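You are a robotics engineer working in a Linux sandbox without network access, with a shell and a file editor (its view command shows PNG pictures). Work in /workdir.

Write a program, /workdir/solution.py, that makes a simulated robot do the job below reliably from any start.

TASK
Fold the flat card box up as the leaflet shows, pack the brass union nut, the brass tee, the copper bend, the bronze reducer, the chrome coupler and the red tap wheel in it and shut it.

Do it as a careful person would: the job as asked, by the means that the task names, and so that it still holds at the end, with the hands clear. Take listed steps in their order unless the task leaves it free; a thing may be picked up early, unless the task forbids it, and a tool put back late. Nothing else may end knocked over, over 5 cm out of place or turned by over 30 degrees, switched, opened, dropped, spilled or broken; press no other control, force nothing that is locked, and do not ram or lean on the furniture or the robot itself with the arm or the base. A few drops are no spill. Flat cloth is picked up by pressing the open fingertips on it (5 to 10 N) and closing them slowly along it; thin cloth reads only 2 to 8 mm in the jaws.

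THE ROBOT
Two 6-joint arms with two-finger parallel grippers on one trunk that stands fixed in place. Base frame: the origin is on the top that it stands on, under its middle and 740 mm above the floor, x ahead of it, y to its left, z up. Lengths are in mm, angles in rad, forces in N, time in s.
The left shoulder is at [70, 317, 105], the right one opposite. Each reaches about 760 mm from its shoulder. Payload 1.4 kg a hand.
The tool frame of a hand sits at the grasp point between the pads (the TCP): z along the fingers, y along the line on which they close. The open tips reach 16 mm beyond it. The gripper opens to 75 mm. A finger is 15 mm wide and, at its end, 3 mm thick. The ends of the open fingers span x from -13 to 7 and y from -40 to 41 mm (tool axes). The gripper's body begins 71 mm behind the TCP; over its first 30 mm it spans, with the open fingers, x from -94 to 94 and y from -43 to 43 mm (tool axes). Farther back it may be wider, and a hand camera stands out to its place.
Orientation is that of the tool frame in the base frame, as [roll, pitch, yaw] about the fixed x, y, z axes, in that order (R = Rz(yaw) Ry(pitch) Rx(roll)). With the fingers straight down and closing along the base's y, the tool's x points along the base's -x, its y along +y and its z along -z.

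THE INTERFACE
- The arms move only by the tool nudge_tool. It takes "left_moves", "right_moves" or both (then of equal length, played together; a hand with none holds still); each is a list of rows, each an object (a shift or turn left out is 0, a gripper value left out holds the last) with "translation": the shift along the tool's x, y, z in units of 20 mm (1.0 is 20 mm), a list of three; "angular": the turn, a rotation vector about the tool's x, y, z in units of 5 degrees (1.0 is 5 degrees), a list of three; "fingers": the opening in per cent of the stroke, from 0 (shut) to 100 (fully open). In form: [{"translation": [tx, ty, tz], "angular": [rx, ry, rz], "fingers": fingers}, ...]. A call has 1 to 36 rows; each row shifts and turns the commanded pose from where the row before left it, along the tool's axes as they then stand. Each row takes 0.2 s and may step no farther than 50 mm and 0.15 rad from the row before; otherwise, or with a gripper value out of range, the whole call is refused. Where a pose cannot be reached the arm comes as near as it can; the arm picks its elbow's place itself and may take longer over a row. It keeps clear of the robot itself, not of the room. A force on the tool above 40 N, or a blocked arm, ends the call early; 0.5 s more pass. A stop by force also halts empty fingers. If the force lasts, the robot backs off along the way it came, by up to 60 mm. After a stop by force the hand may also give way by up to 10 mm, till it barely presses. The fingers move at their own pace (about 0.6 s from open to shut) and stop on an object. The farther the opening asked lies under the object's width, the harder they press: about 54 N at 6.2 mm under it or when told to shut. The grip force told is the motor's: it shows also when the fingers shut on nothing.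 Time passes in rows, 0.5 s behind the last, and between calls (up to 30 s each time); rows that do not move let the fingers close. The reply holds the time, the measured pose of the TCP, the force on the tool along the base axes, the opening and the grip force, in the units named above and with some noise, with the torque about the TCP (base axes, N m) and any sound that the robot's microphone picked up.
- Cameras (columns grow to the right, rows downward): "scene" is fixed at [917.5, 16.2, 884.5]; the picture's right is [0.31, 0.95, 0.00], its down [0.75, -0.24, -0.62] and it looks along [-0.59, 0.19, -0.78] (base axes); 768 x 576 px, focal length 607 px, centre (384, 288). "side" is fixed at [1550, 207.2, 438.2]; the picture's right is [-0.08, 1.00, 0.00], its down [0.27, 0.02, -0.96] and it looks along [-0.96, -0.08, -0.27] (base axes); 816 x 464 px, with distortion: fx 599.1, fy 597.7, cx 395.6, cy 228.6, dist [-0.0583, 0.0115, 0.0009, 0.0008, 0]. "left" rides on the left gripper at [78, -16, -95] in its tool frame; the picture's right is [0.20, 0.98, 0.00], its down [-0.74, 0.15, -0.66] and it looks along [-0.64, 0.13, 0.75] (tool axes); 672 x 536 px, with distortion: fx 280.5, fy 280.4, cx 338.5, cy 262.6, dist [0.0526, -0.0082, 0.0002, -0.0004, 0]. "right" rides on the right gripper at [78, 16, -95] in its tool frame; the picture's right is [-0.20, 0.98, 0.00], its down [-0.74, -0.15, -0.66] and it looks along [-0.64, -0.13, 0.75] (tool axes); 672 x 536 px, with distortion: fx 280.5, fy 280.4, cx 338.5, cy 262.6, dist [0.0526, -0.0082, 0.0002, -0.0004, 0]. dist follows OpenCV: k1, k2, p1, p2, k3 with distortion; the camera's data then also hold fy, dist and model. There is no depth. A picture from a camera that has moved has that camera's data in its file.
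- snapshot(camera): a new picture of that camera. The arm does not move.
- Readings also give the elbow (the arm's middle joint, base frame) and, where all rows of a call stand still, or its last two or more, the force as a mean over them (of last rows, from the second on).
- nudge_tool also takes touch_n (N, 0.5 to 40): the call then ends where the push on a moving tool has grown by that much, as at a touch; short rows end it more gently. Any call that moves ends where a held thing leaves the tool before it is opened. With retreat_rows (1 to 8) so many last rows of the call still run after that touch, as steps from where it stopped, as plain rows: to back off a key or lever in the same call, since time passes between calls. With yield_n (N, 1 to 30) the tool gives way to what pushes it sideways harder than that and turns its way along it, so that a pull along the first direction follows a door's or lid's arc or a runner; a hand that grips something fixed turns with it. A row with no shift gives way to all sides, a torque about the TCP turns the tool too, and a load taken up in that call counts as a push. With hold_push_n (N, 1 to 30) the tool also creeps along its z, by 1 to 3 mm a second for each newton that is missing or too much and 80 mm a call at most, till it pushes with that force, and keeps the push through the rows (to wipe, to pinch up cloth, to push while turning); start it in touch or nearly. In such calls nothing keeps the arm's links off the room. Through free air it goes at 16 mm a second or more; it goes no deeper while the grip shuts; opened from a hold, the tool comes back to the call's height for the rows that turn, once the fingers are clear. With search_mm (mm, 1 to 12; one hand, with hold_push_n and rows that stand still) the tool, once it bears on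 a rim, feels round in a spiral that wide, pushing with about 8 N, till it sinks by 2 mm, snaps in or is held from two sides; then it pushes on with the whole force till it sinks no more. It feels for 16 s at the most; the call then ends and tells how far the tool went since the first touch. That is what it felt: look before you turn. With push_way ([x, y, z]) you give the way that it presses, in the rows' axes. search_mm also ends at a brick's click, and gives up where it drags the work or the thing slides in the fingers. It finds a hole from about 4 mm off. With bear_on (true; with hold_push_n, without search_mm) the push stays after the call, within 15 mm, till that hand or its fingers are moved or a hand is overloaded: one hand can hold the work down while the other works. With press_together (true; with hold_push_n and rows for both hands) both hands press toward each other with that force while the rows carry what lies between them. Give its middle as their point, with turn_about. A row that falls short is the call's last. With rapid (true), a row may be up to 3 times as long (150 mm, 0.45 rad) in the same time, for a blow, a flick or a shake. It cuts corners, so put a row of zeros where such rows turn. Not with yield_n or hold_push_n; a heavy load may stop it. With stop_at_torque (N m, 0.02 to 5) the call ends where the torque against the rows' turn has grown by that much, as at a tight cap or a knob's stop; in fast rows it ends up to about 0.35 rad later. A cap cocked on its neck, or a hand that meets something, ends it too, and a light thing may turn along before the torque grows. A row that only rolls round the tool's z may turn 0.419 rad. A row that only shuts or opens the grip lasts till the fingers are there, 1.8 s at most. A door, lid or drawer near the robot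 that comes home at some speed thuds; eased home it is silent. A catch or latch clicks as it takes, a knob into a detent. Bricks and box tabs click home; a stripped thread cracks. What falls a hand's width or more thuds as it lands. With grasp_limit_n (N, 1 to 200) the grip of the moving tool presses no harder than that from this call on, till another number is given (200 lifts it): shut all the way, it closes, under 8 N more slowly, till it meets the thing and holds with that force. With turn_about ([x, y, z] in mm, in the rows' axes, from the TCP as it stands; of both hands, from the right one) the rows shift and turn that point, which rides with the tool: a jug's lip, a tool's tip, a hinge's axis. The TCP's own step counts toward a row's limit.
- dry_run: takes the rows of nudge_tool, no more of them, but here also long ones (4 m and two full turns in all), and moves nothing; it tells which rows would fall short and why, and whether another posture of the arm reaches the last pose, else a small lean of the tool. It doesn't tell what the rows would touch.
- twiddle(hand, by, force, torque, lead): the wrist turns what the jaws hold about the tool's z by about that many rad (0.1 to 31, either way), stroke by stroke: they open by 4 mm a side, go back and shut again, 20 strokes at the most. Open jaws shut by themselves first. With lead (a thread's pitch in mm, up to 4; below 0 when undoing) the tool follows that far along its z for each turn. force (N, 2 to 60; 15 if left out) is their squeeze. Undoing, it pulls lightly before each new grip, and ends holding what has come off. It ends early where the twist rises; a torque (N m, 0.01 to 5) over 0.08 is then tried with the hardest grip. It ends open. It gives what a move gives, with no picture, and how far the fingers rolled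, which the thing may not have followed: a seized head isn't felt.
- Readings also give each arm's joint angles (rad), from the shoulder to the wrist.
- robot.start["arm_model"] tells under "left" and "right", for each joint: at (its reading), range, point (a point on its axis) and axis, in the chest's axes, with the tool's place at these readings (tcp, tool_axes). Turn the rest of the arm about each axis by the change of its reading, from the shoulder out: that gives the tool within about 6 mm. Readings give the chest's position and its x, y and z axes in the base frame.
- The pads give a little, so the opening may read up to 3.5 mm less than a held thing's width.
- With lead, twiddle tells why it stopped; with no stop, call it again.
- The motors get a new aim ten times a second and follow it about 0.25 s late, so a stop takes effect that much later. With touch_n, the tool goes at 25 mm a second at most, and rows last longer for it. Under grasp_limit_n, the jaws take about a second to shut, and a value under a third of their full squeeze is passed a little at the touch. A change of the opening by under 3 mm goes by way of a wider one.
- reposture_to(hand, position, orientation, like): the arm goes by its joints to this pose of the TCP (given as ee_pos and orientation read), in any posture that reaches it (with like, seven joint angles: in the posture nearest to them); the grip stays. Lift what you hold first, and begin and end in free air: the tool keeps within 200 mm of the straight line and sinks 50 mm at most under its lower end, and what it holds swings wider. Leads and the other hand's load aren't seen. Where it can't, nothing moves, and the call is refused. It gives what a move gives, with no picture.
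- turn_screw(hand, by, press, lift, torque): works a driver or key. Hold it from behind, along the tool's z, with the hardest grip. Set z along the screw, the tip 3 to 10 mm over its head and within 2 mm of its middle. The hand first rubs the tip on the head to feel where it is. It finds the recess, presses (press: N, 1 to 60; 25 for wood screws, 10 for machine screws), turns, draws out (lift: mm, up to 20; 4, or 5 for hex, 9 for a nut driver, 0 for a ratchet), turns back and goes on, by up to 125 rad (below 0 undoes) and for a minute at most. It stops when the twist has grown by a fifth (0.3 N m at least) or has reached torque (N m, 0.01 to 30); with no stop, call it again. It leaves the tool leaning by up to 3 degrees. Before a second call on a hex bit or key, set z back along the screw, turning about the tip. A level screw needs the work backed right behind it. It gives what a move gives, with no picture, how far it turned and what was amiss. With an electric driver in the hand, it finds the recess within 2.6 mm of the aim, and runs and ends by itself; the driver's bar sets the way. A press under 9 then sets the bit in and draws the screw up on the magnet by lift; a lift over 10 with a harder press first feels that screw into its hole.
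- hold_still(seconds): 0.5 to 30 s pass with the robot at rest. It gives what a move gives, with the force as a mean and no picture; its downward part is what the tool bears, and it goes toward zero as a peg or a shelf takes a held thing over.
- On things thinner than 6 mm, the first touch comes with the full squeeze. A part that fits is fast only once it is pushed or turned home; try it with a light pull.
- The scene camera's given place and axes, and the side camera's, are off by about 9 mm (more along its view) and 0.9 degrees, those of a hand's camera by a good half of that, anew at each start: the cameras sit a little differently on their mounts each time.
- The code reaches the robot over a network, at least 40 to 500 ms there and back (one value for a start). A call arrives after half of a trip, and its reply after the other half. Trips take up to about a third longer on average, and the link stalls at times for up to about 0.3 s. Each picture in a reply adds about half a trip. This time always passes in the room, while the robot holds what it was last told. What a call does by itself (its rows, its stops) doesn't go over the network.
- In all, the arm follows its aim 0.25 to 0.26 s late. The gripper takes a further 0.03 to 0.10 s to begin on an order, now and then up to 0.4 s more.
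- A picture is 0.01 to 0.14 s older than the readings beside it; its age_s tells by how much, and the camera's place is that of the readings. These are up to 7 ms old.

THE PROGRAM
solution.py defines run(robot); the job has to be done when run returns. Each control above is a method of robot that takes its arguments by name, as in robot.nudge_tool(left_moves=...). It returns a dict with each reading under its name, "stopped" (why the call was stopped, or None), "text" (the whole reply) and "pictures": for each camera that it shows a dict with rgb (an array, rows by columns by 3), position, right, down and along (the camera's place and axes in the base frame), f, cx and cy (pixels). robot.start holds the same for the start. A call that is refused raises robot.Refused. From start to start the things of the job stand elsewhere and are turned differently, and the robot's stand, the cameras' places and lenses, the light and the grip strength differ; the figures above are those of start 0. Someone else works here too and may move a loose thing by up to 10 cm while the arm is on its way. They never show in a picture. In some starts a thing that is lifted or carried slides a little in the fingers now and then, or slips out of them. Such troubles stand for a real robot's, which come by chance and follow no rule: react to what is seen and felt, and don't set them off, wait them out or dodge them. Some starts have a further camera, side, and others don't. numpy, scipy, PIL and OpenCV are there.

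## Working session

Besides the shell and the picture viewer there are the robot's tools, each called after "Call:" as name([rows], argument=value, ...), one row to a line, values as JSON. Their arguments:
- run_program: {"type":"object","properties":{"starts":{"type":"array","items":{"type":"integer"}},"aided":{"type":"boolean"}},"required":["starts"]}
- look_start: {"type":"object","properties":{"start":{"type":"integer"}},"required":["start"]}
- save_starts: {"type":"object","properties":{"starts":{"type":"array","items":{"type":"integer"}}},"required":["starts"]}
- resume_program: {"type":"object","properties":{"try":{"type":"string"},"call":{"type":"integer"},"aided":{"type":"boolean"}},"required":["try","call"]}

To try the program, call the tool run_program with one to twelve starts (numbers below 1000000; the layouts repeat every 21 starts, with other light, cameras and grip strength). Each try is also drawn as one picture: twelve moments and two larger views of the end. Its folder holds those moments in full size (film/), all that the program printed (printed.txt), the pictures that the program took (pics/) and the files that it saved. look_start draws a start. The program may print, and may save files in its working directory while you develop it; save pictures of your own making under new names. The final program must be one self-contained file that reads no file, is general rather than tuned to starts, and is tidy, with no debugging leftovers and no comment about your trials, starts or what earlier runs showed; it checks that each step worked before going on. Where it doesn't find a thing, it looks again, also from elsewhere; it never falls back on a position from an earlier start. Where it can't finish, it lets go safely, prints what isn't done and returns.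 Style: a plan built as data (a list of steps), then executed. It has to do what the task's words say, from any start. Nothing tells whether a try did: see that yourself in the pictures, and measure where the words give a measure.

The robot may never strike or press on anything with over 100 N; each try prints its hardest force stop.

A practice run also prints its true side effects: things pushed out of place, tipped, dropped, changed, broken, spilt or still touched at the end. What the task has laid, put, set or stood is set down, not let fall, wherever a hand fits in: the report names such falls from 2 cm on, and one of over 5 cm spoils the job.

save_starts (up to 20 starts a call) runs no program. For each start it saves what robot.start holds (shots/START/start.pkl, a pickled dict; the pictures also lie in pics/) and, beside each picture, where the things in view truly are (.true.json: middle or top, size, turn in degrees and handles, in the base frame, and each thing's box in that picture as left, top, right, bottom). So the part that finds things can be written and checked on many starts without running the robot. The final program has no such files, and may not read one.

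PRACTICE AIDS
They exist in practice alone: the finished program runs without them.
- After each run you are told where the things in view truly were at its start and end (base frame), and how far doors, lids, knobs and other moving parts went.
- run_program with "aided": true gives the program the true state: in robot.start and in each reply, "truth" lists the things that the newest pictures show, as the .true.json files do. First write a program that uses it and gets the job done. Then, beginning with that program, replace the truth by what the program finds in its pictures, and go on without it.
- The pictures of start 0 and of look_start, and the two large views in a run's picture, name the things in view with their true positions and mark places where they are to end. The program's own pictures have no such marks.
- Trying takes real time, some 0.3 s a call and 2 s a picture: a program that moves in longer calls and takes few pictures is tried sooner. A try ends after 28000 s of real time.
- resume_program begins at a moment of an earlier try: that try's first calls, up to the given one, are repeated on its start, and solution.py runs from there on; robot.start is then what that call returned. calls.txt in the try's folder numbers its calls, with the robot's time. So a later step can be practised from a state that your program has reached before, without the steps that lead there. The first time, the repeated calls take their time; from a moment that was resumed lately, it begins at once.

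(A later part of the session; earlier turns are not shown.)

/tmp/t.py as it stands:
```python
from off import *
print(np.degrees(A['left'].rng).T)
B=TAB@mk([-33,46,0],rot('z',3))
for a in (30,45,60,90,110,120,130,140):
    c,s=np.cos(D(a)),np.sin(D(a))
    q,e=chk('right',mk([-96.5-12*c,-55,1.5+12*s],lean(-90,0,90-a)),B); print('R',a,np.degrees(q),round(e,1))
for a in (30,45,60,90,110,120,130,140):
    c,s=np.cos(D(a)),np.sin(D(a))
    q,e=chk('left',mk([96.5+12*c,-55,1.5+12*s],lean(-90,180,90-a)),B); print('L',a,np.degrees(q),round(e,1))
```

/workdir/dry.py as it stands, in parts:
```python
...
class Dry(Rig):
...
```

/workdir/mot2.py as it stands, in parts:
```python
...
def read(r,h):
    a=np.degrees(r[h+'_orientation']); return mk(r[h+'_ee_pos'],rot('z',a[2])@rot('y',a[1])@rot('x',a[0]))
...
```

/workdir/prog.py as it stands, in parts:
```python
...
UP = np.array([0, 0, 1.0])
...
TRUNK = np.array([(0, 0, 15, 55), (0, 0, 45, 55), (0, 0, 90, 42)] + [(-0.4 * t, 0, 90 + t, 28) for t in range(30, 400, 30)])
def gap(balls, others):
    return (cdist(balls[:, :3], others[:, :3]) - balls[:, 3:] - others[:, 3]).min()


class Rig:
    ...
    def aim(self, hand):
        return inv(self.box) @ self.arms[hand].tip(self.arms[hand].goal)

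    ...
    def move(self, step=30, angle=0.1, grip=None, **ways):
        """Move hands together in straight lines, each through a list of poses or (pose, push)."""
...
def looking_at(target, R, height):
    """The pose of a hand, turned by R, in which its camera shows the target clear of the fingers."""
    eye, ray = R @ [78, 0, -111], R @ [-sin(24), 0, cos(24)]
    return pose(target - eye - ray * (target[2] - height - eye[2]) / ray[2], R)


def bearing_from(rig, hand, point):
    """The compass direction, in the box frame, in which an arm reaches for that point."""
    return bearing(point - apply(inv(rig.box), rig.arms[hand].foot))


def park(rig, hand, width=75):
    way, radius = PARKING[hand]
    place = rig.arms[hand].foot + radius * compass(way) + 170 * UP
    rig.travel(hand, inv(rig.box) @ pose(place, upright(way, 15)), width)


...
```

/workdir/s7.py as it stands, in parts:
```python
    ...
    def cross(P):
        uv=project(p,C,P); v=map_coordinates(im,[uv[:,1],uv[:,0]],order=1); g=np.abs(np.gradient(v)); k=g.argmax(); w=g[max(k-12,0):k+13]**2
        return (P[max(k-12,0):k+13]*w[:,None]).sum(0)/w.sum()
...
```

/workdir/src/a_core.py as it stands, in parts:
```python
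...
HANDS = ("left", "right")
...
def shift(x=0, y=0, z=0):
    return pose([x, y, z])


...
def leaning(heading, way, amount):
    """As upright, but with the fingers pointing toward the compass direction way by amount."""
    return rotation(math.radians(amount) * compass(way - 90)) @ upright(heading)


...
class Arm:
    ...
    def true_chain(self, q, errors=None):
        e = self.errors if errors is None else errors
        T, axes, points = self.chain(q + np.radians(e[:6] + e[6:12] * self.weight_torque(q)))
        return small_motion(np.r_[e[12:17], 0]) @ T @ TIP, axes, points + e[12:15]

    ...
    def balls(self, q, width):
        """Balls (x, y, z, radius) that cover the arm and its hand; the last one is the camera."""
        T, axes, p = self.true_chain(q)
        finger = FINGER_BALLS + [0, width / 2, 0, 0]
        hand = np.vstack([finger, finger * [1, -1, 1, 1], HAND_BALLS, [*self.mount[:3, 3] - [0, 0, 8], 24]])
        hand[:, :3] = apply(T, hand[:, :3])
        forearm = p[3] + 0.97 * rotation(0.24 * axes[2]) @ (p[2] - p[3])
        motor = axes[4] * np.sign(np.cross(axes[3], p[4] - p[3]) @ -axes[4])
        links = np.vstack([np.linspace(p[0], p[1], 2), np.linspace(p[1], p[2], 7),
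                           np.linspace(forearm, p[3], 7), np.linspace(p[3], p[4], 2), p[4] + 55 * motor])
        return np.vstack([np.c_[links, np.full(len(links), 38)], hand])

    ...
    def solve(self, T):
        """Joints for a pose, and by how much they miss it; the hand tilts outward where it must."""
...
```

```bash
cd /workdir; cat src/e_rig.py src/f_blank.py; cat dev.py dry.py t.py build.py off2.py mont.py
```

```text
# ---------------------------------------------------------------- moving

NO_PUSH = np.zeros(3)
TRUNK = np.array([(0, 0, 15, 55), (0, 0, 45, 55), (0, 0, 90, 42)] + [(-0.4 * t, 0, 90 + t, 28) for t in range(30, 400, 30)])


def gap(balls, others):
    return (cdist(balls[:, :3], others[:, :3]) - balls[:, 3:] - others[:, 3]).min()


class Rig:
    """The two arms and what is known of the box. Poses and pushes are given in the box frame."""

    def __init__(self, robot):
        self.robot, self.reply, self.sounds = robot, robot.start, ""
        self.arms = {hand: Arm(hand, robot.start) for hand in HANDS}
        self.scene = camera_pose(robot.start["pictures"]["scene"])
        self.box, self.table, self.angles = np.eye(4), None, {}
        self.sightings, self.placements, self.fittings = [], [], {}
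        self.holder, self.carrying = None, False

    def joints(self, hand):
        return np.array(self.reply[hand + "_joint angles"])[JOINTS]

    def width(self, hand):
        return self.reply[hand + "_gripper_width"]

    def at(self, hand):
        return inv(self.box) @ self.arms[hand].tip(self.joints(hand))

    def aim(self, hand):
        return inv(self.box) @ self.arms[hand].tip(self.arms[hand].goal)

    def balls(self, hand):
        return self.arms[hand].balls(self.joints(hand), self.width(hand))

    def call(self, tool, **arguments):
        self.reply = getattr(self.robot, tool)(**arguments)
        self.sounds += " ".join(re.findall(r"heard:.*", self.reply["text"]))

    def wait(self, seconds):
        self.call("hold_still", seconds=seconds)

    def view(self, camera):
        picture = self.robot.snapshot(camera=camera)["pictures"][camera]
        balls = np.vstack([TRUNK] + [self.balls(hand)[:-1 if hand == camera else None] for hand in HANDS])
        if camera == "scene":
            return View(picture, self.scene, balls)
        arm = self.arms[camera]
        creep = inv(reading(self.reply, camera) @ TIP @ arm.mount) @ camera_pose(picture)
        return View(picture, arm.tip(self.joints(camera)) @ arm.true_mount() @ creep, balls)

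    def settle_for_reading(self):
        """Take the arms' measured places as their aims."""
        for hand, arm in self.arms.items():
            arm.told, arm.goal, arm.push = reading(self.reply, hand), self.joints(hand), NO_PUSH

    def play(self, paths, widths):
        """Run lists of (joints, push) together; a width is an opening or a pair (from, to)."""
        count, done = max(map(len, paths.values())), 0
        while done < count:
            moves = {}
            for hand, path in paths.items():
                moves[hand + "_moves"] = rows = []
                for i in range(done, min(done + 36, count)):
                    rows.append(self.arms[hand].row(*path[min(i, len(path) - 1)]))
                    if hand in widths:
                        rows[-1]["fingers"] = float(np.interp(i + 1, [0, count], np.resize(widths[hand], 2))) / 0.75
            self.call("nudge_tool", **moves)
            stop = self.reply["stopped"]
            if stop and "left the tool" in stop and not self.carrying:
                for hand, arm in self.arms.items():
                    arm.told = reading(self.reply, hand)
                    paths.setdefault(hand, [(arm.goal, arm.push)])
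                row = re.search(r"row (\d+)", self.reply["text"])
                done = min(done + (int(row[1]) - 1 if row else 0), count - 1)
            elif stop:
                self.settle_for_reading()
                raise Failed(stop)
            elif "out of reach" in self.reply["text"]:
                for hand in paths:
                    self.call("reposture_to", hand=hand, position=self.reply[hand + "_ee_pos"],
                              orientation=self.reply[hand + "_orientation"], like=self.reply[hand + "_joint angles"])
                self.settle_for_reading()
                raise Failed("an arm could not reach its pose")
            else:
                done += 36

    def move(self, step=30, angle=0.1, grip=None, **ways):
        """Move hands together in straight lines, each through a list of poses or (pose, push)."""
        lines = {}
        for hand, way in ways.items():
            way = [p if isinstance(p, tuple) else (p, NO_PUSH) for p in (way if isinstance(way, list) else [way])]
            lines[hand] = [(self.box @ self.aim(hand), self.arms[hand].push)]
            lines[hand] += [(self.box @ T, self.box[:3, :3] @ push) for T, push in way]
        paths = {hand: [] for hand in ways}
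        for k in range(1, max(map(len, lines.values()))):
            legs = {hand: (line[min(k, len(line)) - 1], line[min(k, len(line) - 1)]) for hand, line in lines.items()}
            n = max(math.ceil(strides(A, B, step, angle) + norm(g - f) / 3 - 1e-6) for (A, f), (B, g) in legs.values())
            for hand, ((A, f), (B, g)) in legs.items():
                for t in np.linspace(0, 1, max(n, 1) + 1)[1:]:
                    paths[hand].append((self.arms[hand].solve(blend(A, B, t))[0], f + (g - f) * t))
        self.play(paths, grip or {})

    def grip(self, hand, width):
        self.play({hand: [(self.arms[hand].goal, self.arms[hand].push)]}, {hand: width})

    def robot_gap(self, hand, balls):
        """The least room between an arm's balls and the trunk, the other arm or its own upper arm."""
        own = np.vstack([[*self.arms[hand].foot + 40 * UP, 45], balls[:9] + [0, 0, 0, 5]])
        return min(gap(balls, TRUNK), gap(balls, self.balls(HANDS[hand == "left"])) - 15, gap(balls[19:], own))

    def crowding(self, hand, path, width):
        """How much a path of the joints crowds the robot, the box and the table; 0 if it is clear."""
        card = np.pad(apply(self.box, card_points(self.angles)), [(0, 0), (0, 1)])
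        total = 0
        for q in path:
            balls = self.arms[hand].balls(q, width)
            gaps = [self.robot_gap(hand, balls), gap(balls, card)]
            if self.table is not None:
                _, inland, height = apply(inv(self.table), balls[19:, :3]).T
                gaps.append((np.hypot(np.minimum(inland, 0), np.maximum(height, 0)) - balls[19:, 3]).min() - 10)
            total += sum(max(20 - room, 0) ** 2 for room in gaps)
        return total

    def travel(self, hand, goal, width):
        """Swing a hand by its joints to a pose, by the way that keeps clearest of everything."""
        arm = self.arms[hand]
        start, end = arm.tip(arm.goal), self.box @ goal
        routes = [[]] + [[shift(z=up) @ start, shift(z=max(start[2, 3] + up - end[2, 3], 30)) @ end] for up in (40, 90)]
        routes += [[shift(z=up) @ start] for up in (40, 90)] + [[shift(z=up) @ end] for up in (50, 110)]
        routes += [[start @ shift(z=-50), end @ shift(z=-50)]]
        routes += [[pose([*start[:2, 3], high], start[:3, :3]), pose([*end[:2, 3], high], end[:3, :3])]
                   for high in (130, 180)]
        best = None
        for route in routes:
            path = [arm.goal]
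            for T in route + [end]:
                path += arm.swing(path[-1], arm.solve(T)[0])
            crowding = self.crowding(hand, path[1:-1], max(width, self.width(hand)) if len(path) < 6 else width)
            if best is None or crowding + 15 * len(path) < best[0]:
                best = crowding + 15 * len(path), path
            if crowding < 20:
                break
        self.play({hand: [(q, NO_PUSH) for q in best[1][1:]]}, {hand: width})

    def lift_off(self, hand, height=60):
        """Ease a hand's push and take it straight up."""
        self.move(**{hand: [self.aim(hand), shift(z=height) @ self.aim(hand)]})
# ---------------------------------------------------------------- finding and placing the blank

# Ways to look at the blank: height of the tips; heading and way of leaning, from the arm's own bearing; lean.
FIRST_LOOKS = [(140, 0, 0, 15), (110, 5, -60, 20), (50, 10, 0, 5), (110, 40, 40, 22)]
CLOSER_LOOKS = [(120, 0, 0, 15), (80, 0, 65, 30), (80, 0, -65, 30), (80, 0, 0, 35), (80, -65, 0, 12), (80, 65, 0, 12)]
AT_EDGE = planar(-55, 29, 0)
PARKING = {"left": (0, 330), "right": (-25, 330)}


def looking_at(target, R, height):
    """The pose of a hand, turned by R, in which its camera shows the target clear of the fingers."""
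    eye, ray = R @ [78, 0, -111], R @ [-sin(24), 0, cos(24)]
    return pose(target - eye - ray * (target[2] - height - eye[2]) / ray[2], R)


def bearing_from(rig, hand, point):
    """The compass direction, in the box frame, in which an arm reaches for that point."""
    return bearing(point - apply(inv(rig.box), rig.arms[hand].foot))


def park(rig, hand, width=75):
    way, radius = PARKING[hand]
    place = rig.arms[hand].foot + radius * compass(way) + 170 * UP
    rig.travel(hand, inv(rig.box) @ pose(place, upright(way, 15)), width)


def search_from_afar(rig):
    """Find the box anywhere in the scene camera's picture."""
    view = rig.view("scene")
    between = (rig.arms["left"].foot + rig.arms["right"].foot) / 2 + [180, 60, 0]
    frame, quality = search_box(view, between, rig.angles)
    if quality < 0.15:
        raise Failed("the box is not to be seen")
    rig.box = frame
    return view


def take_sightings(rig, looks):
    """Look at the flat blank with both hands, and correct the arms' models and the box frame by it."""
    seen, target = [], np.array([0, 10, 0])
    for hand in HANDS:
        way = bearing_from(rig, hand, target)
        for height, heading, toward, lean in looks:
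            goal = looking_at(target, leaning(way + heading, way + toward, lean), height)
            if rig.crowding(hand, [rig.arms[hand].solve(rig.box @ goal)[0]], 75) > 100:
                continue
            rig.travel(hand, goal, 75)
            rig.wait(0.5)
            view = rig.view(hand)
            seen.append(Sighting(hand, rig.joints(hand), view, find_camera(view, rig.box), len(rig.placements)))
        park(rig, hand)
    if any(sum(s.hand == hand and s.camera is not None for s in seen) < 2 for hand in HANDS):
        raise Failed("the hands' cameras do not show the blank")
    errors, frames, misses = fit_arms(rig.arms, rig.sightings + seen, rig.placements + [rig.box])
    if max(misses) > 3.5:
        raise Failed("the looks at the blank disagree")
    for hand in HANDS:
        rig.arms[hand].errors = errors[hand]
    rig.sightings, rig.placements, rig.box = rig.sightings + seen, frames, frames[-1]
    views = []
    for s in rig.sightings:
        if s.placement == 0 and s.camera is not None:
            s.view.pose = frames[0] @ s.camera
            views.append(s.view)
    rig.table = find_table(views, frames[0][:3, 3], rig.arms["left"].foot)


def find_blank(rig):
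    for hand in HANDS:
        start = rig.aim(hand)
        rig.move(**{hand: shift(z=max(185 - start[2, 3], 0)) @ start})
    search_from_afar(rig)
    for hand in HANDS:
        park(rig, hand)
    view = search_from_afar(rig)
    camera = find_camera(view, rig.box)
    take_sightings(rig, FIRST_LOOKS)
    if camera is not None:
        rig.scene = rig.box @ camera


def slide(rig, goal):
    """Press two shut hands on the card and draw it toward a frame, as far as the table bears them."""
    def spot(hand, x, y, frame=np.eye(4)):
        point = apply(frame, [x, y, CARD])
        return pose(point, upright(bearing_from(rig, hand, point), 4))

    def inland(T):
        return (inv(rig.table) @ rig.box @ T)[1, 3]

    def room(place):
        arm = rig.arms["right"]
        return min(rig.robot_gap("right", arm.balls(arm.solve(rig.box @ spot("right", *place))[0], 0)), 30)

    rig.travel("left", shift(z=35) @ spot("left", 118, 50), 0)
    spots = {"left": (118, 50), "right": max([(-118, 50), (-118, 15), (-118, -20), (-115, -55)], key=room)}
    starts = {hand: spot(hand, *spots[hand]) for hand in HANDS}
    rig.travel("right", shift(z=35) @ starts["right"], 0)
    move = inv(rig.box) @ goal
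    for share in np.arange(1.15, 0, -0.05):
        ends = {hand: spot(hand, *spots[hand], blend(np.eye(4), move, share)) for hand in HANDS}
        if min(map(inland, ends.values())) > 18:
            break
    press = -4 * UP
    rig.move(step=15, **{h: [shift(z=3) @ starts[h], (starts[h], press)] for h in HANDS})
    pulls = {h: press + 1.8 * unit((ends[h] - starts[h])[:3, 3]) for h in HANDS}
    rig.move(step=12, **{h: [(starts[h], pulls[h]), (ends[h], pulls[h])] for h in HANDS})
    rig.move(step=15, **{h: [ends[h], shift(z=85) @ ends[h]] for h in HANDS})
    rig.box = rig.box @ blend(np.eye(4), move, 0.8 * share)


def bring_to_edge(rig):
    """Slide the blank till its front hangs over the table's edge, where fingers get under it."""
    for _ in range(7):
        miss = inv(rig.table @ AT_EDGE) @ rig.box
        if abs(miss[0, 3]) < 12 and abs(miss[1, 3]) < 5 and abs(yaw_of(miss)) < 2.5:
            return
        slide(rig, rig.table @ AT_EDGE)
        rig.box, quality = find_box([rig.view(hand) for hand in HANDS], rig.box, rig.angles, 56, 12)
        if quality < 0.25:
            for hand in HANDS:
                park(rig, hand)
            search_from_afar(rig)
    raise Failed("the blank does not come to the table's edge")


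def measure_arms(rig):
    for hand in HANDS:
        park(rig, hand)
    take_sightings(rig, CLOSER_LOOKS)
"development harness: logs views with truth, marks for resume"
import sys,pickle,time,os,traceback
sys.path.insert(0,'/workdir')
import prog
from prog import *
np.set_printoptions(precision=1,suppress=True,linewidth=200)
NM={'right lid wing':'right wing','left lid wing':'left wing','lid flap':'flap'}
TAB=planar((254.6+301.3)/2**.5,(254.6-301.3)/2**.5,45)
def xy(T): return '(%.1f %.1f %.1f)'%(T[0,3],T[1,3],yaw_of(T))
def ab(n): return 'lid' if n=='lid' else ''.join(w[0] for w in n.split())
class Spy:
    def __init__(s,robot): s.robot=robot; s.start=robot.start; s.Refused=robot.Refused; s.calls=0; s.truth={}; s.known={}; s.t0=time.time()
    def __getattr__(s,n):
        def f(**k):
            r=getattr(s.robot,n)(**k); s.calls+=1; s.last=r
            if n=='snapshot': s.truth={t['name']:t for t in r.get('truth') or []}; s.known.update(s.truth)
            short=[l for l in r['text'].split('\n') if not l.startswith(('left_','right_','chest','clock')) and 'joints allow' not in l and 'so far' not in l] if n!='snapshot' else []
            if short: print('  !!',s.calls,' / '.join(short)[:260])
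            return r
        return f
LOG=[]; V=dict(verbose=True)
def truth_line(rig):
    T=rig.robot.truth; b=T.get('flat card box'); o=''
    if b: o='true '+xy(inv(TAB)@planar(*b['centre'][:2],b['yaw']))+(' tilt %d'%b['tilt'] if b.get('tilt') else '')
    return o+' '+' '.join('%s=%.0f'%(ab(NM.get(n[14:],n[14:])),t['now']) for n,t in T.items() if abs(t.get('now',0))>1.5)
_view=Rig.view
def view(rig,c):
    v=_view(rig,c); p=dict(rig.robot.last['pictures'][c]); p['rgb']=None
    LOG.append(dict(cam=c,pic=p,file=len(LOG),pose=v.pose.copy(),balls=v.balls,box=rig.box.copy(),angles=dict(rig.angles),truth=rig.robot.truth,known=dict(rig.robot.known),r={k:x for k,x in rig.reply.items() if k not in('pictures','truth')},call=rig.robot.calls,step=V.get('step')))
    os.makedirs('views',exist_ok=True); cv2.imwrite('views/%03d.png'%(len(LOG)-1),v.rgb[:,:,::-1].astype(np.uint8))
    if V['verbose']: print('   view',len(LOG)-1,c[0],truth_line(rig))
    return v
Rig.view=view
_play=Rig.play; RES=[]
def play(rig,paths,widths):
    try: _play(rig,paths,widths)
    finally:
        for h in paths:
            a=rig.arms[h]; RES.append(dict(h=h,call=rig.robot.calls,step=V.get('step'),err=np.degrees(rig.joints(h)-a.goal),drag=a.drag.copy(),push=a.push@rig.box[:3,:3],q=a.goal,at=rig.at(h),aim=rig.aim(h),F=np.array(rig.reply[h+'_contact_force'])@rig.box[:3,:3],w=rig.width(h),t=rig.reply['clock']))
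Rig.play=play
def wrap_print(name,fmt):
    f=getattr(prog,name)
    def g(*a,**k):
        t=time.process_time(); r=f(*a,**k)
        if sys._getframe(1).f_code.co_name not in ('search_box','<listcomp>','<genexpr>') or name!='find_box':
            if V['verbose']: print('    ',name,fmt(r,a),'%.1fs'%(time.process_time()-t))
        return r
    setattr(prog,name,g)
def tb(T): return xy(inv(V['rig'].table if V['rig'].table is not None else TAB)@T)
wrap_print('find_box',lambda r,a:tb(r[0])+' q%.2f'%r[1])
wrap_print('search_box',lambda r,a:tb(r[0])+' q%.2f'%r[1])
wrap_print('find_angle',lambda r,a:'%s %.0f q%.2f'%(a[3],*r))
wrap_print('find_table',lambda r,a:xy(inv(TAB)@r))
wrap_print('fit_arms',lambda r,a:' '.join(map(tb,r[1]))+' misses '+str(np.array(r[2])))
MARKS={}
def mark(rig,i):
    d={k:v for k,v in rig.__dict__.items() if k not in('robot','reply','sightings')}
    MARKS[i]=pickle.dumps((d,rig.robot.calls,rig.robot.known)); save()
def save():
    pickle.dump(MARKS,open('marks.pkl','wb')); pickle.dump((LOG,RES),open('log.pkl','wb'))
def setup(robot,resume=None):
    spy=Spy(robot); rig=Rig(spy); V['rig']=rig
    if resume:
        d,spy.calls,spy.known=pickle.loads(pickle.load(open('/workdir/runs/%s/marks.pkl'%resume[0],'rb'))[resume[1]]); rig.__dict__.update(d)
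    return rig
def steps(rig,plan,first=0):
    try:
        for i,(name,action,*args) in enumerate(plan,first):
            V['step']=i; mark(rig,i); print('STEP',i,name,'call',rig.robot.calls,'t %.0f real %.0f'%(rig.reply['clock'],time.time()-rig.robot.t0))
            action(rig,*args)
        mark(rig,i+1); print('END',i+1,'call',rig.robot.calls,'t %.0f real %.0f'%(rig.reply['clock'],time.time()-rig.robot.t0))
    except Exception: traceback.print_exc(file=sys.stdout,limit=-3); save()
"kinematic stand-in: audits crowding, no pictures"
from prog import *
import prog,pickle,time
from geo import truth
np.set_printoptions(precision=1,suppress=True,linewidth=200)
TAB=planar((254.6+301.3)/2**.5,(254.6-301.3)/2**.5,45)
class R0:
    def __init__(s,i): s.start=pickle.load(open(f'/workdir/shots/{i}/start.pkl','rb'))
class Dry(Rig):
    def __init__(s,i=0):
        Rig.__init__(s,R0(i)); s.w=dict(left=75,right=75); s.rows=0; s.table=TAB; s.out=[]
        b=truth(i)['flat card box']; s.box=planar(*b['centre'][:2],b['yaw']); s.trail=[]
    def joints(s,h): return s.arms[h].goal
    def width(s,h): return s.w[h]
    def wait(s,t): s.rows+=t*5
    def view(s,c): return None
    def play(s,paths,widths):
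        import sys
        n=max(map(len,paths.values())); s.rows+=n+4
        for h,w in widths.items(): s.w[h]=np.resize(w,2)[1]
        who=sys._getframe(1).f_code.co_name; g=dict(other=99,pole=99,own=99,table=99,card=99,tray=99)
        card=apply(s.box,card_points(s.angles))
        for i in range(n):
            for h,p in paths.items(): s.arms[h].goal,s.arms[h].push=p[min(i,len(p)-1)]
            for h in paths:
                b=s.balls(h); o=s.balls(HANDS[h=='left']); c,r=b[2:,:3],b[2:,3]; t=apply(inv(TAB),c)
                for k,v in dict(other=(cdist(c,o[:,:3])-o[:,3]).min(1)-r,pole=gap(b,TRUNK),own=(cdist(c[17:],[s.arms[h].foot+40*UP,*b[:9,:3]])-40).min(1)-r[17:],
                    table=np.hypot(np.minimum(t[:,1],0),np.maximum(t[:,2],0))-r,card=cdist(c,card).min(1)-r,
                    tray=norm(np.maximum(np.c_[87-t[:,0],10-t[:,1],t[:,2]-np.where(t[:,0]>110,24,12)],0),axis=1)-r).items(): g[k]=min(g[k],v.min())
        s.out.append((who,'+'.join(h[0] for h in paths),n,{k:round(v) for k,v in g.items()}))
    def report(s,lim=dict(other=25,pole=15,own=15,table=-4,card=-99,tray=8)):
        for j,(who,h,n,g) in enumerate(s.out):
            bad={k:v for k,v in g.items() if v<lim[k] or (who=='travel' and k in('card','table') and v<8)}
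            if bad: print('   ',j,who,h,n,bad)
        s.out=[]
from dry import *
for i in range(20):
    g=Dry(i); t=time.time(); skipped=[]
    for h in HANDS: g.move(**{h:shift(z=max(185-g.aim(h)[2,3],0))@g.aim(h)})
    for h in HANDS: park(g,h)
    def looks(L):
        target=np.array([0,10,0])
        for hand in HANDS:
            way=bearing_from(g,hand,target)
            for k,(height,heading,toward,lean) in enumerate(L):
                goal=looking_at(target,leaning(way+heading,way+toward,lean),height); q,e=g.arms[hand].solve(g.box@goal)
                if g.crowding(hand,[q],75)>100: skipped.append((hand[0],k)); continue
                if e>3: skipped.append((hand[0],k,round(e)))
                g.travel(hand,goal,75)
            park(g,hand)
    looks(FIRST_LOOKS); slide(g,TAB@AT_EDGE); slide(g,TAB@AT_EDGE)
    if i==0:
        for h in HANDS: park(g,h)
        looks(CLOSER_LOOKS)
    print(i,'t %.0f cpu %.1f'%(g.rows*.2,time.time()-t),skipped); g.report()
import glob
src='\n\n\n'.join(open(f).read().strip() for f in sorted(glob.glob('/workdir/src/[a-y]_*.py')))+'\n'
open('/workdir/prog.py','w').write(src)
from prog import *
import pickle,time,glob,sys
from mont import mont
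from geo import truth
np.set_printoptions(precision=1,suppress=True,linewidth=200)
TAB=planar((254.6+301.3)/2**.5,(254.6-301.3)/2**.5,45)
NM={'right lid wing':'right wing','left lid wing':'left wing','lid flap':'flap'}
def xy(T): return '(%.1f %.1f %.1f)'%(T[0,3],T[1,3],yaw_of(T))
def folder(n): return sorted(glob.glob('/workdir/runs/'+n+'*'))[0]
def load(n):
    f=folder(n); L,R=pickle.load(open(f+'/log.pkl','rb'))
    for l in L: l['dir']=f
    return L,R
def vw(l):
    p=dict(l['pic']); p['rgb']=cv2.imread(l['dir']+'/views/%03d.png'%l['file'])[:,:,::-1]
    return View(p,l['pose'].copy(),l['balls'])
def J(r,h): return np.array(r[h+'_joint angles'])[JOINTS]
def draw(v,frame,angles,panels=PANELS,txt=''):
    im=v.rgb[:,:,::-1].astype(np.uint8).copy()
    p,a,lv=visible_edges(v,frame,angles,panels)
    if len(p):
        r=v.edge_response(apply(frame,p)[None],a@frame[:3,:3].T,lv,.7)[0]
        for (x,y),q in zip(v.pixels(apply(frame,p)),r): cv2.circle(im,(int(round(x)),int(round(y))),2,(0,255,0) if q>.25 else (255,0,0),-1)
    cv2.putText(im,txt,(5,520),0,1,(0,255,255),2)
    return im
import cv2, numpy as np, sys, glob
def mont(ims,cols,out,w=None):
    if w: ims=[cv2.resize(i,(w,int(w*i.shape[0]/i.shape[1])),interpolation=cv2.INTER_AREA) for i in ims]
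    h=max(i.shape[0] for i in ims); w=max(i.shape[1] for i in ims)
    rows=(len(ims)+cols-1)//cols; M=np.zeros((rows*h,cols*w,3),np.uint8)
    for k,i in enumerate(ims): M[k//cols*h:k//cols*h+i.shape[0],k%cols*w:k%cols*w+i.shape[1]]=i
    cv2.imwrite(out,M)
if __name__=='__main__':
    cols,w=int(sys.argv[1]),int(sys.argv[2]); ims=[]
    for f in sys.argv[3:]:
        i=cv2.imread(f); cv2.putText(i,f.split('/')[-1][:-4],(5,22),0,0.7,(0,255,255),2); ims.append(i)
    mont(ims,cols,'/workdir/v/a.png',w)
```

```bash
cd /workdir; cat mot2.py
```

```text
import re, numpy as np, pickle, time, os, math, cv2
D=np.radians
def rv(v): return cv2.Rodrigues(np.asarray(v,float))[0]
def lg(R):
    w=np.array([R[2,1]-R[1,2],R[0,2]-R[2,0],R[1,0]-R[0,1]])/2; s=np.linalg.norm(w); c=(np.trace(R)-1)/2
    if s<1e-6: return w if c>0 else cv2.Rodrigues(np.ascontiguousarray(R))[0].ravel()
    return w/s*math.atan2(s,c)
def rot(ax,deg): return rv(np.eye(3)['xyz'.index(ax)]*D(deg))
def mk(p,R=np.eye(3)):
    T=np.eye(4); T[:3,:3]=R; T[:3,3]=p; return T
inv=np.linalg.inv
DOWN=np.diag([-1.,1,-1])
def hand(head,pitch=0,roll=0):
    "heading = way the camera looks; pitch>0 fingers lean forward; roll>0 fingers lean to the left"
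    return rot('z',head)@rot('y',-pitch)@rot('x',roll)@DOWN
def lean(head,way,amount):
    "heading as in hand(); fingers point toward compass direction way by amount degrees"
    return rv(D(amount)*np.array([np.sin(D(way)),-np.cos(D(way)),0]))@hand(head)
def read(r,h):
    a=np.degrees(r[h+'_orientation']); return mk(r[h+'_ee_pos'],rot('z',a[2])@rot('y',a[1])@rot('x',a[0]))
def joints(r,h): return np.array(r[h+'_joint angles'])[[0,1,3,4,5,6]]
def lerp(A,B,t): return mk(A[:3,3]*(1-t)+B[:3,3]*t,rv(lg(B[:3,:3]@A[:3,:3].T)*t)@A[:3,:3])
def span(A,B,step,turn): return max(np.linalg.norm(A[:3,3]-B[:3,3])/step,np.linalg.norm(lg(A[:3,:3].T@B[:3,:3]))/turn)
H=('left','right')
np.set_printoptions(precision=1,suppress=True,linewidth=200)
TIP=mk([0,0,16]); KP=np.array([80,80,80,10,10,10.])
class Arm:
    def __init__(s,name,start):
        m=start['arm_model'][name]; chest=np.array(start['chest position']); s.name=name
        k=[0,1,3,4,5,6]
        s.at=np.array(m['at'])[k]; s.ax=np.array(m['axis'])[k]; s.ax/=np.linalg.norm(s.ax,axis=1)[:,None]
        s.pt=np.array(m['point'])[k]+chest; s.rng=np.array(m['range'])[k]
        u,_,v=np.linalg.svd(np.array(m['tool_axes']).T); s.T0=mk(np.array(m['tcp'])+chest,u@v)
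        s.x=np.zeros(23); s.lag=D([.36,.8,.8,.5,.4,.45]); s.side=np.zeros(6)
        s.cmd=s.fk(s.at)[0]; s.want=s.at.copy()
    def fk(s,q):
        T=np.eye(4); A=np.empty((6,3));P=np.empty((6,3))
        for i,(a,p,d) in enumerate(zip(s.ax,s.pt,np.asarray(q)-s.at)):
            A[i]=T[:3,:3]@a;P[i]=T[:3,:3]@p+T[:3,3]
            R=rv(a*d); T=T@mk(p-R@p,R)
        return T@s.T0,A,P
    def grav(s,q):
        T,A,P=s.fk(q)
        c=np.array([(P[1]+P[2])/2,(P[2]+P[3])/2,(P[3]+P[4])/2,P[5],(T@[-40,0,-90,1])[:3]]); m=np.array([1.4,1,.45,.4,.7])
        d=((c[None]-P[:,None])*(m*(np.arange(1,6)>=np.arange(6)[:,None]))[...,None]).sum(1)
        return 9.81e-3*(d[:,0]*A[:,1]-d[:,1]*A[:,0])
    def true(s,q,x=None):
        x=s.x if x is None else x
        T,A,P=s.fk(q+D(x[:6]+x[6:12]*s.grav(q)))
        B=mk(x[12:15],rv(D([x[15],x[16],0])))
        return B@T@mk(x[17:20],rv(D(x[20:23])))@TIP,A,P+x[12:15]
    def solve(s,G):
        W=(G@[-44,0,-182.2,1])[:3]-s.pt[0]; az=math.atan2(W[1],W[0]); R=rv([0,0,-az])@G[:3,:3]
        phi=math.atan2(R[0,2],R[2,2])%(2*np.pi); side=math.asin(R[1,2])
        x,z=math.hypot(W[0],W[1])-20-74*math.sin(phi),W[2]-40.9-74*math.cos(phi); d=math.hypot(x,z)
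        bend=math.acos(np.clip((d*d-264**2-252.3**2)/(2*264*252.3),-1,1))
        q2=math.atan2(x,z)-math.atan2(252.3*math.sin(bend),264+252.3*math.cos(bend)); q3=bend+.2402
        R=rv([side,0,0])@rv([0,-phi,0])@R
        k=1 if s.name=='right' else -1
        return np.array([k*az,q2,q3,phi-q2-q3,np.pi/2-k*side,k*math.atan2(R[1,0],R[0,0])])
    def ik(s,G,q=None):
        lo,hi=s.rng[:,0]+.03,s.rng[:,1]-.03
        for tilt in np.arange(0,45,.5):
            N=G; q=s.solve(G)
            if tilt:
                W=G[:3,3]-s.pt[0]; n=np.array([W[1],-W[0],0]); N=mk(G[:3,3],rv(n/np.linalg.norm(n)*D(tilt))@G[:3,:3]); q=s.solve(N)
            if q[3]>hi[3]+.15 or q[2]<.3: continue
            for i in range(4): q=s.solve(N@inv(s.true(q)[0])@s.fk(q)[0]@TIP)
            if q[3]<=hi[3]-.02 and q[2]>.55: break
        q=np.clip(q,lo,hi); T=s.true(q)[0]; s.tilt=tilt
        return q,np.linalg.norm(T[:3,3]-G[:3,3])+100*np.linalg.norm(lg(T[:3,:3]@N[:3,:3].T))
    def jac(s,q):
        T,A,P=s.true(q); return np.cross(A,T[:3,3]-P).T/1000
    def row(s,q,still=False):
        F=q[6:] if len(q)>6 else np.zeros(3); q=q[:6]; s.F=F
        if not still: s.side=np.clip(s.side+(q-s.want)/D(.15),-1,1)
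        s.want=q; s.qc=q+s.side*s.lag+s.jac(q).T@F/KP; G=s.fk(s.qc)[0]; d=inv(s.cmd)@G; s.cmd=G
        k=max(1,np.linalg.norm(d[:3,3])/49,np.linalg.norm(lg(d[:3,:3]))/.148)
        if k>1: s.cmd=G@inv(d); d=lerp(np.eye(4),d,1/k); s.cmd=s.cmd@d
        return {'translation':(d[:3,3]/20).tolist(),'angular':(lg(d[:3,:3])/D(5)).tolist()}
    def aim(s): return s.true(s.want)[0]
class Rig:
    def __init__(s,robot,resume=None):
        s.robot=robot; s.r=robot.start; s.log=[]; s.calls=0; s.B=np.eye(4); s.marks={}
        if resume:
            s.arm,s.B,s.calls=pickle.load(open('/workdir/runs/'+resume[0]+'/marks.pkl','rb'))[resume[1]]
        else: s.arm={h:Arm(h,s.r) for h in H}
    def mark(s,name):
        s.marks[name]=pickle.loads(pickle.dumps((s.arm,s.B,s.calls))); pickle.dump(s.marks,open('marks.pkl','wb')); print('MARK',name,'call',s.calls,'t',s.r['clock'])
    def at(s,h): return s.arm[h].true(joints(s.r,h))[0]
    def atb(s,h): return (inv(s.B)@s.at(h))[:3,3]
    def play(s,paths,grip={},still=False,**kw):
        n=max(len(p) for p in paths.values())
        i=0
        while i<n:
            a={}
            for h,p in paths.items():
                rows=[s.arm[h].row(p[min(j,len(p)-1)],still) for j in range(i,min(n,i+36))]
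                if h in grip:
                    w=np.linspace(*grip[h],n+1)[1:] if isinstance(grip[h],tuple) else [grip[h]]*n
                    for j,r in enumerate(rows): r['fingers']=float(w[i+j])/0.75
                a[h+'_moves']=rows
            s.r=s.robot.nudge_tool(**a,**kw); s.calls+=1
            short=[l for l in s.r['text'].split('\n') if not l.startswith(('left_','right_','chest','clock')) and 'joints allow' not in l and 'so far' not in l]
            if short: print('!!',short)
            if s.r['stopped'] and 'left the tool' in s.r['stopped']:
                for h in H:
                    a=s.arm[h]; a.cmd=read(s.r,h)
                    if h not in paths: paths={**paths,h:[np.r_[a.want,a.F]]}
                i+=max(int(re.search(r'row (\d+)',s.r['text']).group(1))-1,0); continue
            if s.r['stopped'] or any('reach' in l for l in short):
                for h in paths: s.arm[h].cmd=read(s.r,h); s.arm[h].want=joints(s.r,h); s.arm[h].side*=0
                s.snap('scene'); s.save(); raise SystemError('stopped')
            i+=36
        return True
    def go(s,step=30,turn=0.10,grip={},opt={},**way):
        way={h:[(x if isinstance(x,tuple) else (x,np.zeros(3))) for x in (w if isinstance(w,list) else [w])] for h,w in way.items()}
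        way={h:[(s.B@x,s.B[:3,:3]@F) for x,F in w] for h,w in way.items()}
        paths={h:[s.arm[h].want] for h in way}; cur={h:(s.arm[h].aim(),getattr(s.arm[h],'F',np.zeros(3))) for h in way}; worst=0; tilt=0
        for k in range(max(len(w) for w in way.values())):
            nxt={h:w[min(k,len(w)-1)] for h,w in way.items()}
            n=max(1,int(np.ceil(max(span(cur[h][0],nxt[h][0],step,turn)+np.linalg.norm(cur[h][1]-nxt[h][1])/3 for h in way)-1e-6)))
            for h in way:
                for i in range(n):
                    t=(i+1)/n; q,e=s.arm[h].ik(lerp(cur[h][0],nxt[h][0],t),paths[h][-1][:6]); paths[h].append(np.r_[q,cur[h][1]*(1-t)+nxt[h][1]*t]); worst=max(worst,e); tilt=max(tilt,s.arm[h].tilt)
            cur=nxt
        if worst>1 or tilt: print('ik short by %.1f, tilt %.0f'%(worst,tilt))
        return s.play({h:p[1:] for h,p in paths.items()},grip,**opt)
    def dj(s,h):
        a=s.arm[h]; q=joints(s.r,h); J=a.jac(q); tau=(a.qc-q)*KP; w=1/(a.lag*KP)
        F=np.linalg.lstsq(J.T*w[:,None],tau*w,rcond=None)[0]
        print('  ',h[0],'Fj',F@s.B[:3,:3],'told',-np.array(s.r[h+'_contact_force'])@s.B[:3,:3],'at',s.atb(h))
    def joint(s,grip={},**goal):
        qs={h:s.arm[h].ik(s.B@G)[0] for h,G in goal.items()}
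        for n in range(1,80):
            paths={h:[s.arm[h].want+(q-s.arm[h].want)*i/n for i in range(n+1)] for h,q in qs.items()}
            if all(span(s.arm[h].fk(a)[0],s.arm[h].fk(b)[0],42,.13)<1 for h,p in paths.items() for a,b in zip(p,p[1:])): break
        return s.play({h:p[1:] for h,p in paths.items()},grip)
    def settle(s,*hs):
        for h in hs:
            a=s.arm[h]; e=a.want-joints(s.r,h); big=np.abs(e)>D(.12)
            a.side=np.where(big,np.where(np.sign(e)==np.sign(a.side),a.side+e/a.lag,np.sign(e)*.9),a.side)
        s.play({h:[s.arm[h].want] for h in hs},still=True)
    def grip(s,**g): return s.play({h:[s.arm[h].want] for h in g},g)
    def tell(s,t=''):
        print(t,*['| %s at %s aim %s F %s w %.1f'%(h[0],s.atb(h),(inv(s.B)@s.arm[h].aim())[:3,3],s.r[h+'_contact_force'],s.r[h+'_gripper_width']) for h in H])
    def snap(s,c,show=True):
        r=s.robot.snapshot(camera=c); p=r['pictures'][c]; s.calls+=1
        s.log.append(dict(cam=c,pic=p,r={k:v for k,v in s.r.items() if k not in('pictures',)},tip={h:s.at(h) for h in H},truth=r.get('truth'),B=s.B.copy()))
        s.truth={t['name']:t for t in r.get('truth') or []}
        if show:
            b=s.truth.get('flat card box',{}); T={k[14:]:t for k,t in s.truth.items()}
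            for k in ('right lid wing','left lid wing'):
                if k in T: print('    lidabs %.0f'%np.degrees(np.arctan2(abs(T[k]['axis'][2]),(np.array(T[k]['axis'])@s.B[:3,1])*np.sign(T[k]['axis'][2] or 1))),end=''); break
            if 'lid' in T: print('    bw %.0f'%np.degrees(np.arctan2(T['lid']['pivot'][2]-1.5,(np.array(T['lid']['pivot'])-b['centre'])@s.B[:3,1]-68.9)),end='')
            print('   ',c[0],*[round(x) for x in b.get('centre',[])],b.get('yaw'),b.get('tilt'),' '.join('%s=%.0f'%(''.join(w[0] for w in n[14:].split()) if n!='flat card box lid' else 'lid',t['now'])+('(%.0f)'%(90-np.degrees(np.arcsin(np.hypot(*t['axis'][:2])))) if 'front ear' in n else '') for n,t in s.truth.items() if abs(t.get('now',0))>1 and not(s.calls>150 and any(w in n for w in ('front','side','ear')))))
        return p
    def rebox(s,c='scene'):
        s.snap(c); b=s.truth['flat card box']; s.B=mk([*b['centre'][:2],0],rot('z',b['yaw'])); print('   table frame',(inv(TAB)@s.B)[:2,3],b['yaw']-45)
    def wait(s,t): s.r=s.robot.hold_still(seconds=t); s.calls+=1
    def save(s): pickle.dump(s.log,open('log.pkl','wb'))
def dev0(g):
    g.arm['left'].x=np.r_[[0,-.67,-1.63,-2.8,1.77,-4.12],[0,.05,.44,.52,.43,.75],[-10.36,-5.91,1.48,.38,.13],np.zeros(6)]
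    g.arm['right'].x=np.r_[[.77,-2.17,.48,.66,1.59,2.39],[0,.1,.13,.41,1.29,.07],[7.17,3.44,-3.77,.24,-.19],np.zeros(6)]
    g.B=mk([254.6,144.3,0],rot('z',40))
TAB=mk([(254.6+301.3)/2**.5,(254.6-301.3)/2**.5,0],rot('z',45))
def rebox(g,c='scene'):
    g.snap(c); T=g.truth; b=T['flat card box']; yaw=b['yaw']
    g.B=mk([*b['centre'][:2],0],rot('z',yaw)); print('box in table frame',(inv(TAB)@g.B)[:2,3],yaw-45)
```

```bash
cd /workdir; python3 - <<'E'
import re
s=open('src/a_core.py').read()
s=s.replace("""        motor = axes[4] * np.sign(np.cross(axes[3], p[4] - p[3]) @ -axes[4])
""","""        motor = axes[4] if self.name == "left" else -axes[4]
""")
open('/tmp/a_new.py','w').write(s)
E
python3 - <<'E'
import sys; sys.path.insert(0,'/workdir')
from dry import *
g=Dry(0)
for h in HANDS:
    a=g.arms[h]; T,axes,p=a.true_chain(a.goal); print(h,np.sign(np.cross(axes[3], p[4] - p[3]) @ -axes[4]))
E
cp /tmp/a_new.py src/a_core.py; python3 build.py; python3 t.py 2>&1 | head -70; cat solution.py
```

```text
left 1.0
right -1.0
0 t 93 cpu 0.8 [('r', 1), ('r', 2)]
    14 move l+r 5 {'tray': -11}
    15 move l+r 15 {'tray': -11}
    16 move l+r 8 {'tray': -7}
    19 move l+r 5 {'tray': -7}
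    20 move l+r 10 {'tray': -7}
1 t 50 cpu 0.5 [('r', 2)]
    15 move l+r 5 {'tray': -11}
    16 move l+r 14 {'tray': -11}
    17 move l+r 8 {'tray': -7}
    20 move l+r 5 {'tray': -7}
    21 move l+r 7 {'tray': -7}
    22 move l+r 8 {'tray': 5}
2 t 48 cpu 0.5 [('r', 2)]
    15 move l+r 5 {'tray': -7}
    16 move l+r 14 {'tray': -7}
    17 move l+r 8 {'tray': 6}
    20 move l+r 5 {'tray': 0}
    21 move l+r 5 {'tray': 0}
    22 move l+r 8 {'tray': 7}
3 t 49 cpu 0.5 [('r', 1), ('r', 2)]
    14 move l+r 5 {'tray': -7}
    15 move l+r 20 {'tray': -7}
    19 move l+r 5 {'tray': 6}
    20 move l+r 4 {'tray': 6}
4 t 52 cpu 0.6 []
    16 move l+r 5 {'tray': 0}
    17 move l+r 18 {'tray': 0}
5 t 51 cpu 0.5 [('r', 2)]
    15 move l+r 5 {'tray': -7}
    16 move l+r 12 {'tray': -7}
    17 move l+r 8 {'tray': 3}
    20 move l+r 5 {'tray': 0}
    21 move l+r 10 {'tray': 0}
6 t 53 cpu 0.5 []
    16 move l+r 5 {'tray': 0}
    17 move l+r 14 {'tray': 0}
    18 move l+r 8 {'tray': 7}
    21 move l+r 5 {'tray': 5}
    22 move l+r 9 {'tray': 5}
7 t 49 cpu 0.5 [('r', 2)]
    15 move l+r 5 {'tray': -7}
    16 move l+r 15 {'tray': -7}
    17 move l+r 8 {'tray': 1}
    20 move l+r 5 {'tray': -3}
    21 move l+r 8 {'tray': -3}
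    22 move l+r 8 {'tray': 7}
8 t 51 cpu 0.5 [('r', 2)]
    15 move l+r 5 {'tray': -7}
    16 move l+r 18 {'tray': -7}
    17 move l+r 8 {'tray': 3}
    20 move l+r 5 {'tray': -1}
    21 move l+r 8 {'tray': -1}
    22 move l+r 8 {'tray': 7}
9 t 53 cpu 0.5 []
10 t 52 cpu 0.6 []
    17 move l+r 21 {'tray': 7}
    18 move l+r 8 {'tray': 7}
11 t 51 cpu 0.5 []
    16 move l+r 5 {'tray': -7}
    17 move l+r 14 {'tray': -7}
    18 move l+r 8 {'tray': 7}
    21 move l+r 5 {'tray': 2}
    22 move l+r 5 {'tray': 2}
12 t 53 cpu 0.8 [('r', 2)]
    15 move l+r 5 {'tray': -7}
    16 move l+r 19 {'tray': -7}
    17 move l+r 8 {'tray': 7}
    20 move l+r 5 {'tray': -2}
    21 move l+r 7 {'tray': -2}
import sys; sys.path.insert(0,'/workdir')
from dev import *
def run(robot):
    rig=setup(robot)
    steps(rig,[('find',find_blank),('edge',bring_to_edge),('measure',measure_arms)])
```

```bash
cd /workdir; cat > t2.py <<'E'
from dry import *
for i in range(20):
    g=Dry(i)
    for h in HANDS: g.move(**{h:shift(z=max(185-g.aim(h)[2,3],0))@g.aim(h)})
    for h in HANDS: park(g,h)
    target=np.array([0,10,0]); hand='right'; o=[]
    way=bearing_from(g,hand,target)
    for height,heading,toward,lean in [(50,10,0,5),(50,-10,0,5),(50,-25,0,5),(110, 5, -60, 20),(110,5,60,20)]:
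        goal=looking_at(target,leaning(way+heading,way+toward,lean),height); q,e=g.arms[hand].solve(g.box@goal)
        b=g.arms[hand].balls(q,75); own = np.vstack([[*g.arms[hand].foot + 40 * UP, 45], b[:9] + [0, 0, 0, 5]])
        o.append('%3.0f %3.0f %3.0f e%.0f'%(gap(b,TRUNK),gap(b,g.balls('left'))-15,gap(b[19:],own),e))
    print(i,' | '.join(o))
E
python3 t2.py
```

```text
0 140 -41 115 e6 | 145 -32 122 e6 | 143 -20 132 e5 | 107 -11 102 e2 | 183  32  98 e2
1 155  -5 104 e0 | 156  -6 111 e0 | 151  -9 131 e0 | 112  32 117 e0 | 199  70 113 e0
2 149  10 132 e0 | 132  22 138 e0 | 125  23 154 e0 |  97  38 126 e0 | 179  93 121 e0
3 134 -14 119 e0 | 118 -15 125 e0 | 113  -7 143 e0 |  82   5 124 e0 | 165  64 120 e0
4 125  13 138 e0 | 106  15 145 e0 |  98  23 160 e0 |  77  32 127 e0 | 154  93 122 e0
5 139   1 131 e0 | 121   7 137 e0 | 114  18 153 e0 |  87  26 126 e0 | 167  84 122 e0
6 121  20 140 e0 | 102  21 147 e0 |  94  28 161 e0 |  74  36 127 e0 | 147  99 123 e0
7 132   1 132 e0 | 114   4 138 e0 | 108  12 154 e0 |  81  22 127 e0 | 160  82 122 e0
8 120   1 128 e0 | 104  -5 134 e0 |  98  -1 150 e0 |  70  11 126 e0 | 150  74 121 e0
9 105  23 138 e0 |  88  14 145 e0 |  80  14 159 e0 |  59  25 128 e0 | 132  89 123 e0
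10 115  33 142 e0 |  98  34 149 e0 |  89  41 163 e0 |  69  48 124 e0 | 143 112 119 e0
11 144  14 137 e0 | 126  25 144 e0 | 119  31 159 e0 |  93  40 128 e0 | 173  98 122 e0
12 149   5 130 e0 | 132  16 136 e0 | 125  22 152 e0 |  96  33 126 e0 | 178  88 121 e0
13 106  29 140 e0 |  88  24 147 e0 |  79  27 162 e0 |  62  37 126 e0 | 131 100 121 e0
14 107  37 143 e0 |  92  36 150 e0 |  83  42 164 e0 |  61  50 125 e0 | 135 113 119 e0
15 150  -9 121 e0 | 134   2 128 e0 | 127  14 145 e0 |  96  22 125 e0 | 181  74 120 e0
16 119  17 140 e0 | 101  15 146 e0 |  93  21 161 e0 |  71  31 129 e0 | 145  93 123 e0
17  75  83 133 e0 |  84  82 140 e0 |  71  87 154 e0 |  32  93 108 e0 | 120 158 102 e0
18 133 -20 107 e0 | 118 -25 115 e0 | 114 -19 134 e0 |  79  -6 119 e0 | 166  55 114 e0
19 125   5 134 e0 | 107   4 140 e0 | 100  11 156 e0 |  75  22 127 e0 | 153  83 122 e0
```

```bash
cd /workdir; sed -i 's/PARKING = {"left": (0, 330)/PARKING = {"left": (20, 330)/' src/f_blank.py; python3 build.py; python3 t.py 2>&1 | grep -v "tray': -\?[0-9]*}$" | head -70;  python3 t.py 2>&1 | grep -E "other|pole|own|card|table" | head
```

```text
0 t 97 cpu 0.9 [('r', 1), ('r', 2, 6)]
1 t 52 cpu 0.6 []
2 t 51 cpu 0.5 []
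3 t 53 cpu 0.6 []
4 t 53 cpu 0.6 []
5 t 52 cpu 0.6 []
6 t 53 cpu 0.6 []
7 t 52 cpu 0.6 []
8 t 54 cpu 0.6 []
9 t 54 cpu 0.6 []
10 t 54 cpu 0.6 []
11 t 52 cpu 0.5 []
12 t 55 cpu 0.8 []
13 t 54 cpu 0.6 []
14 t 53 cpu 0.6 []
15 t 51 cpu 0.5 []
16 t 54 cpu 0.6 []
17 t 54 cpu 0.6 []
18 t 53 cpu 0.6 []
19 t 53 cpu 0.6 []
```

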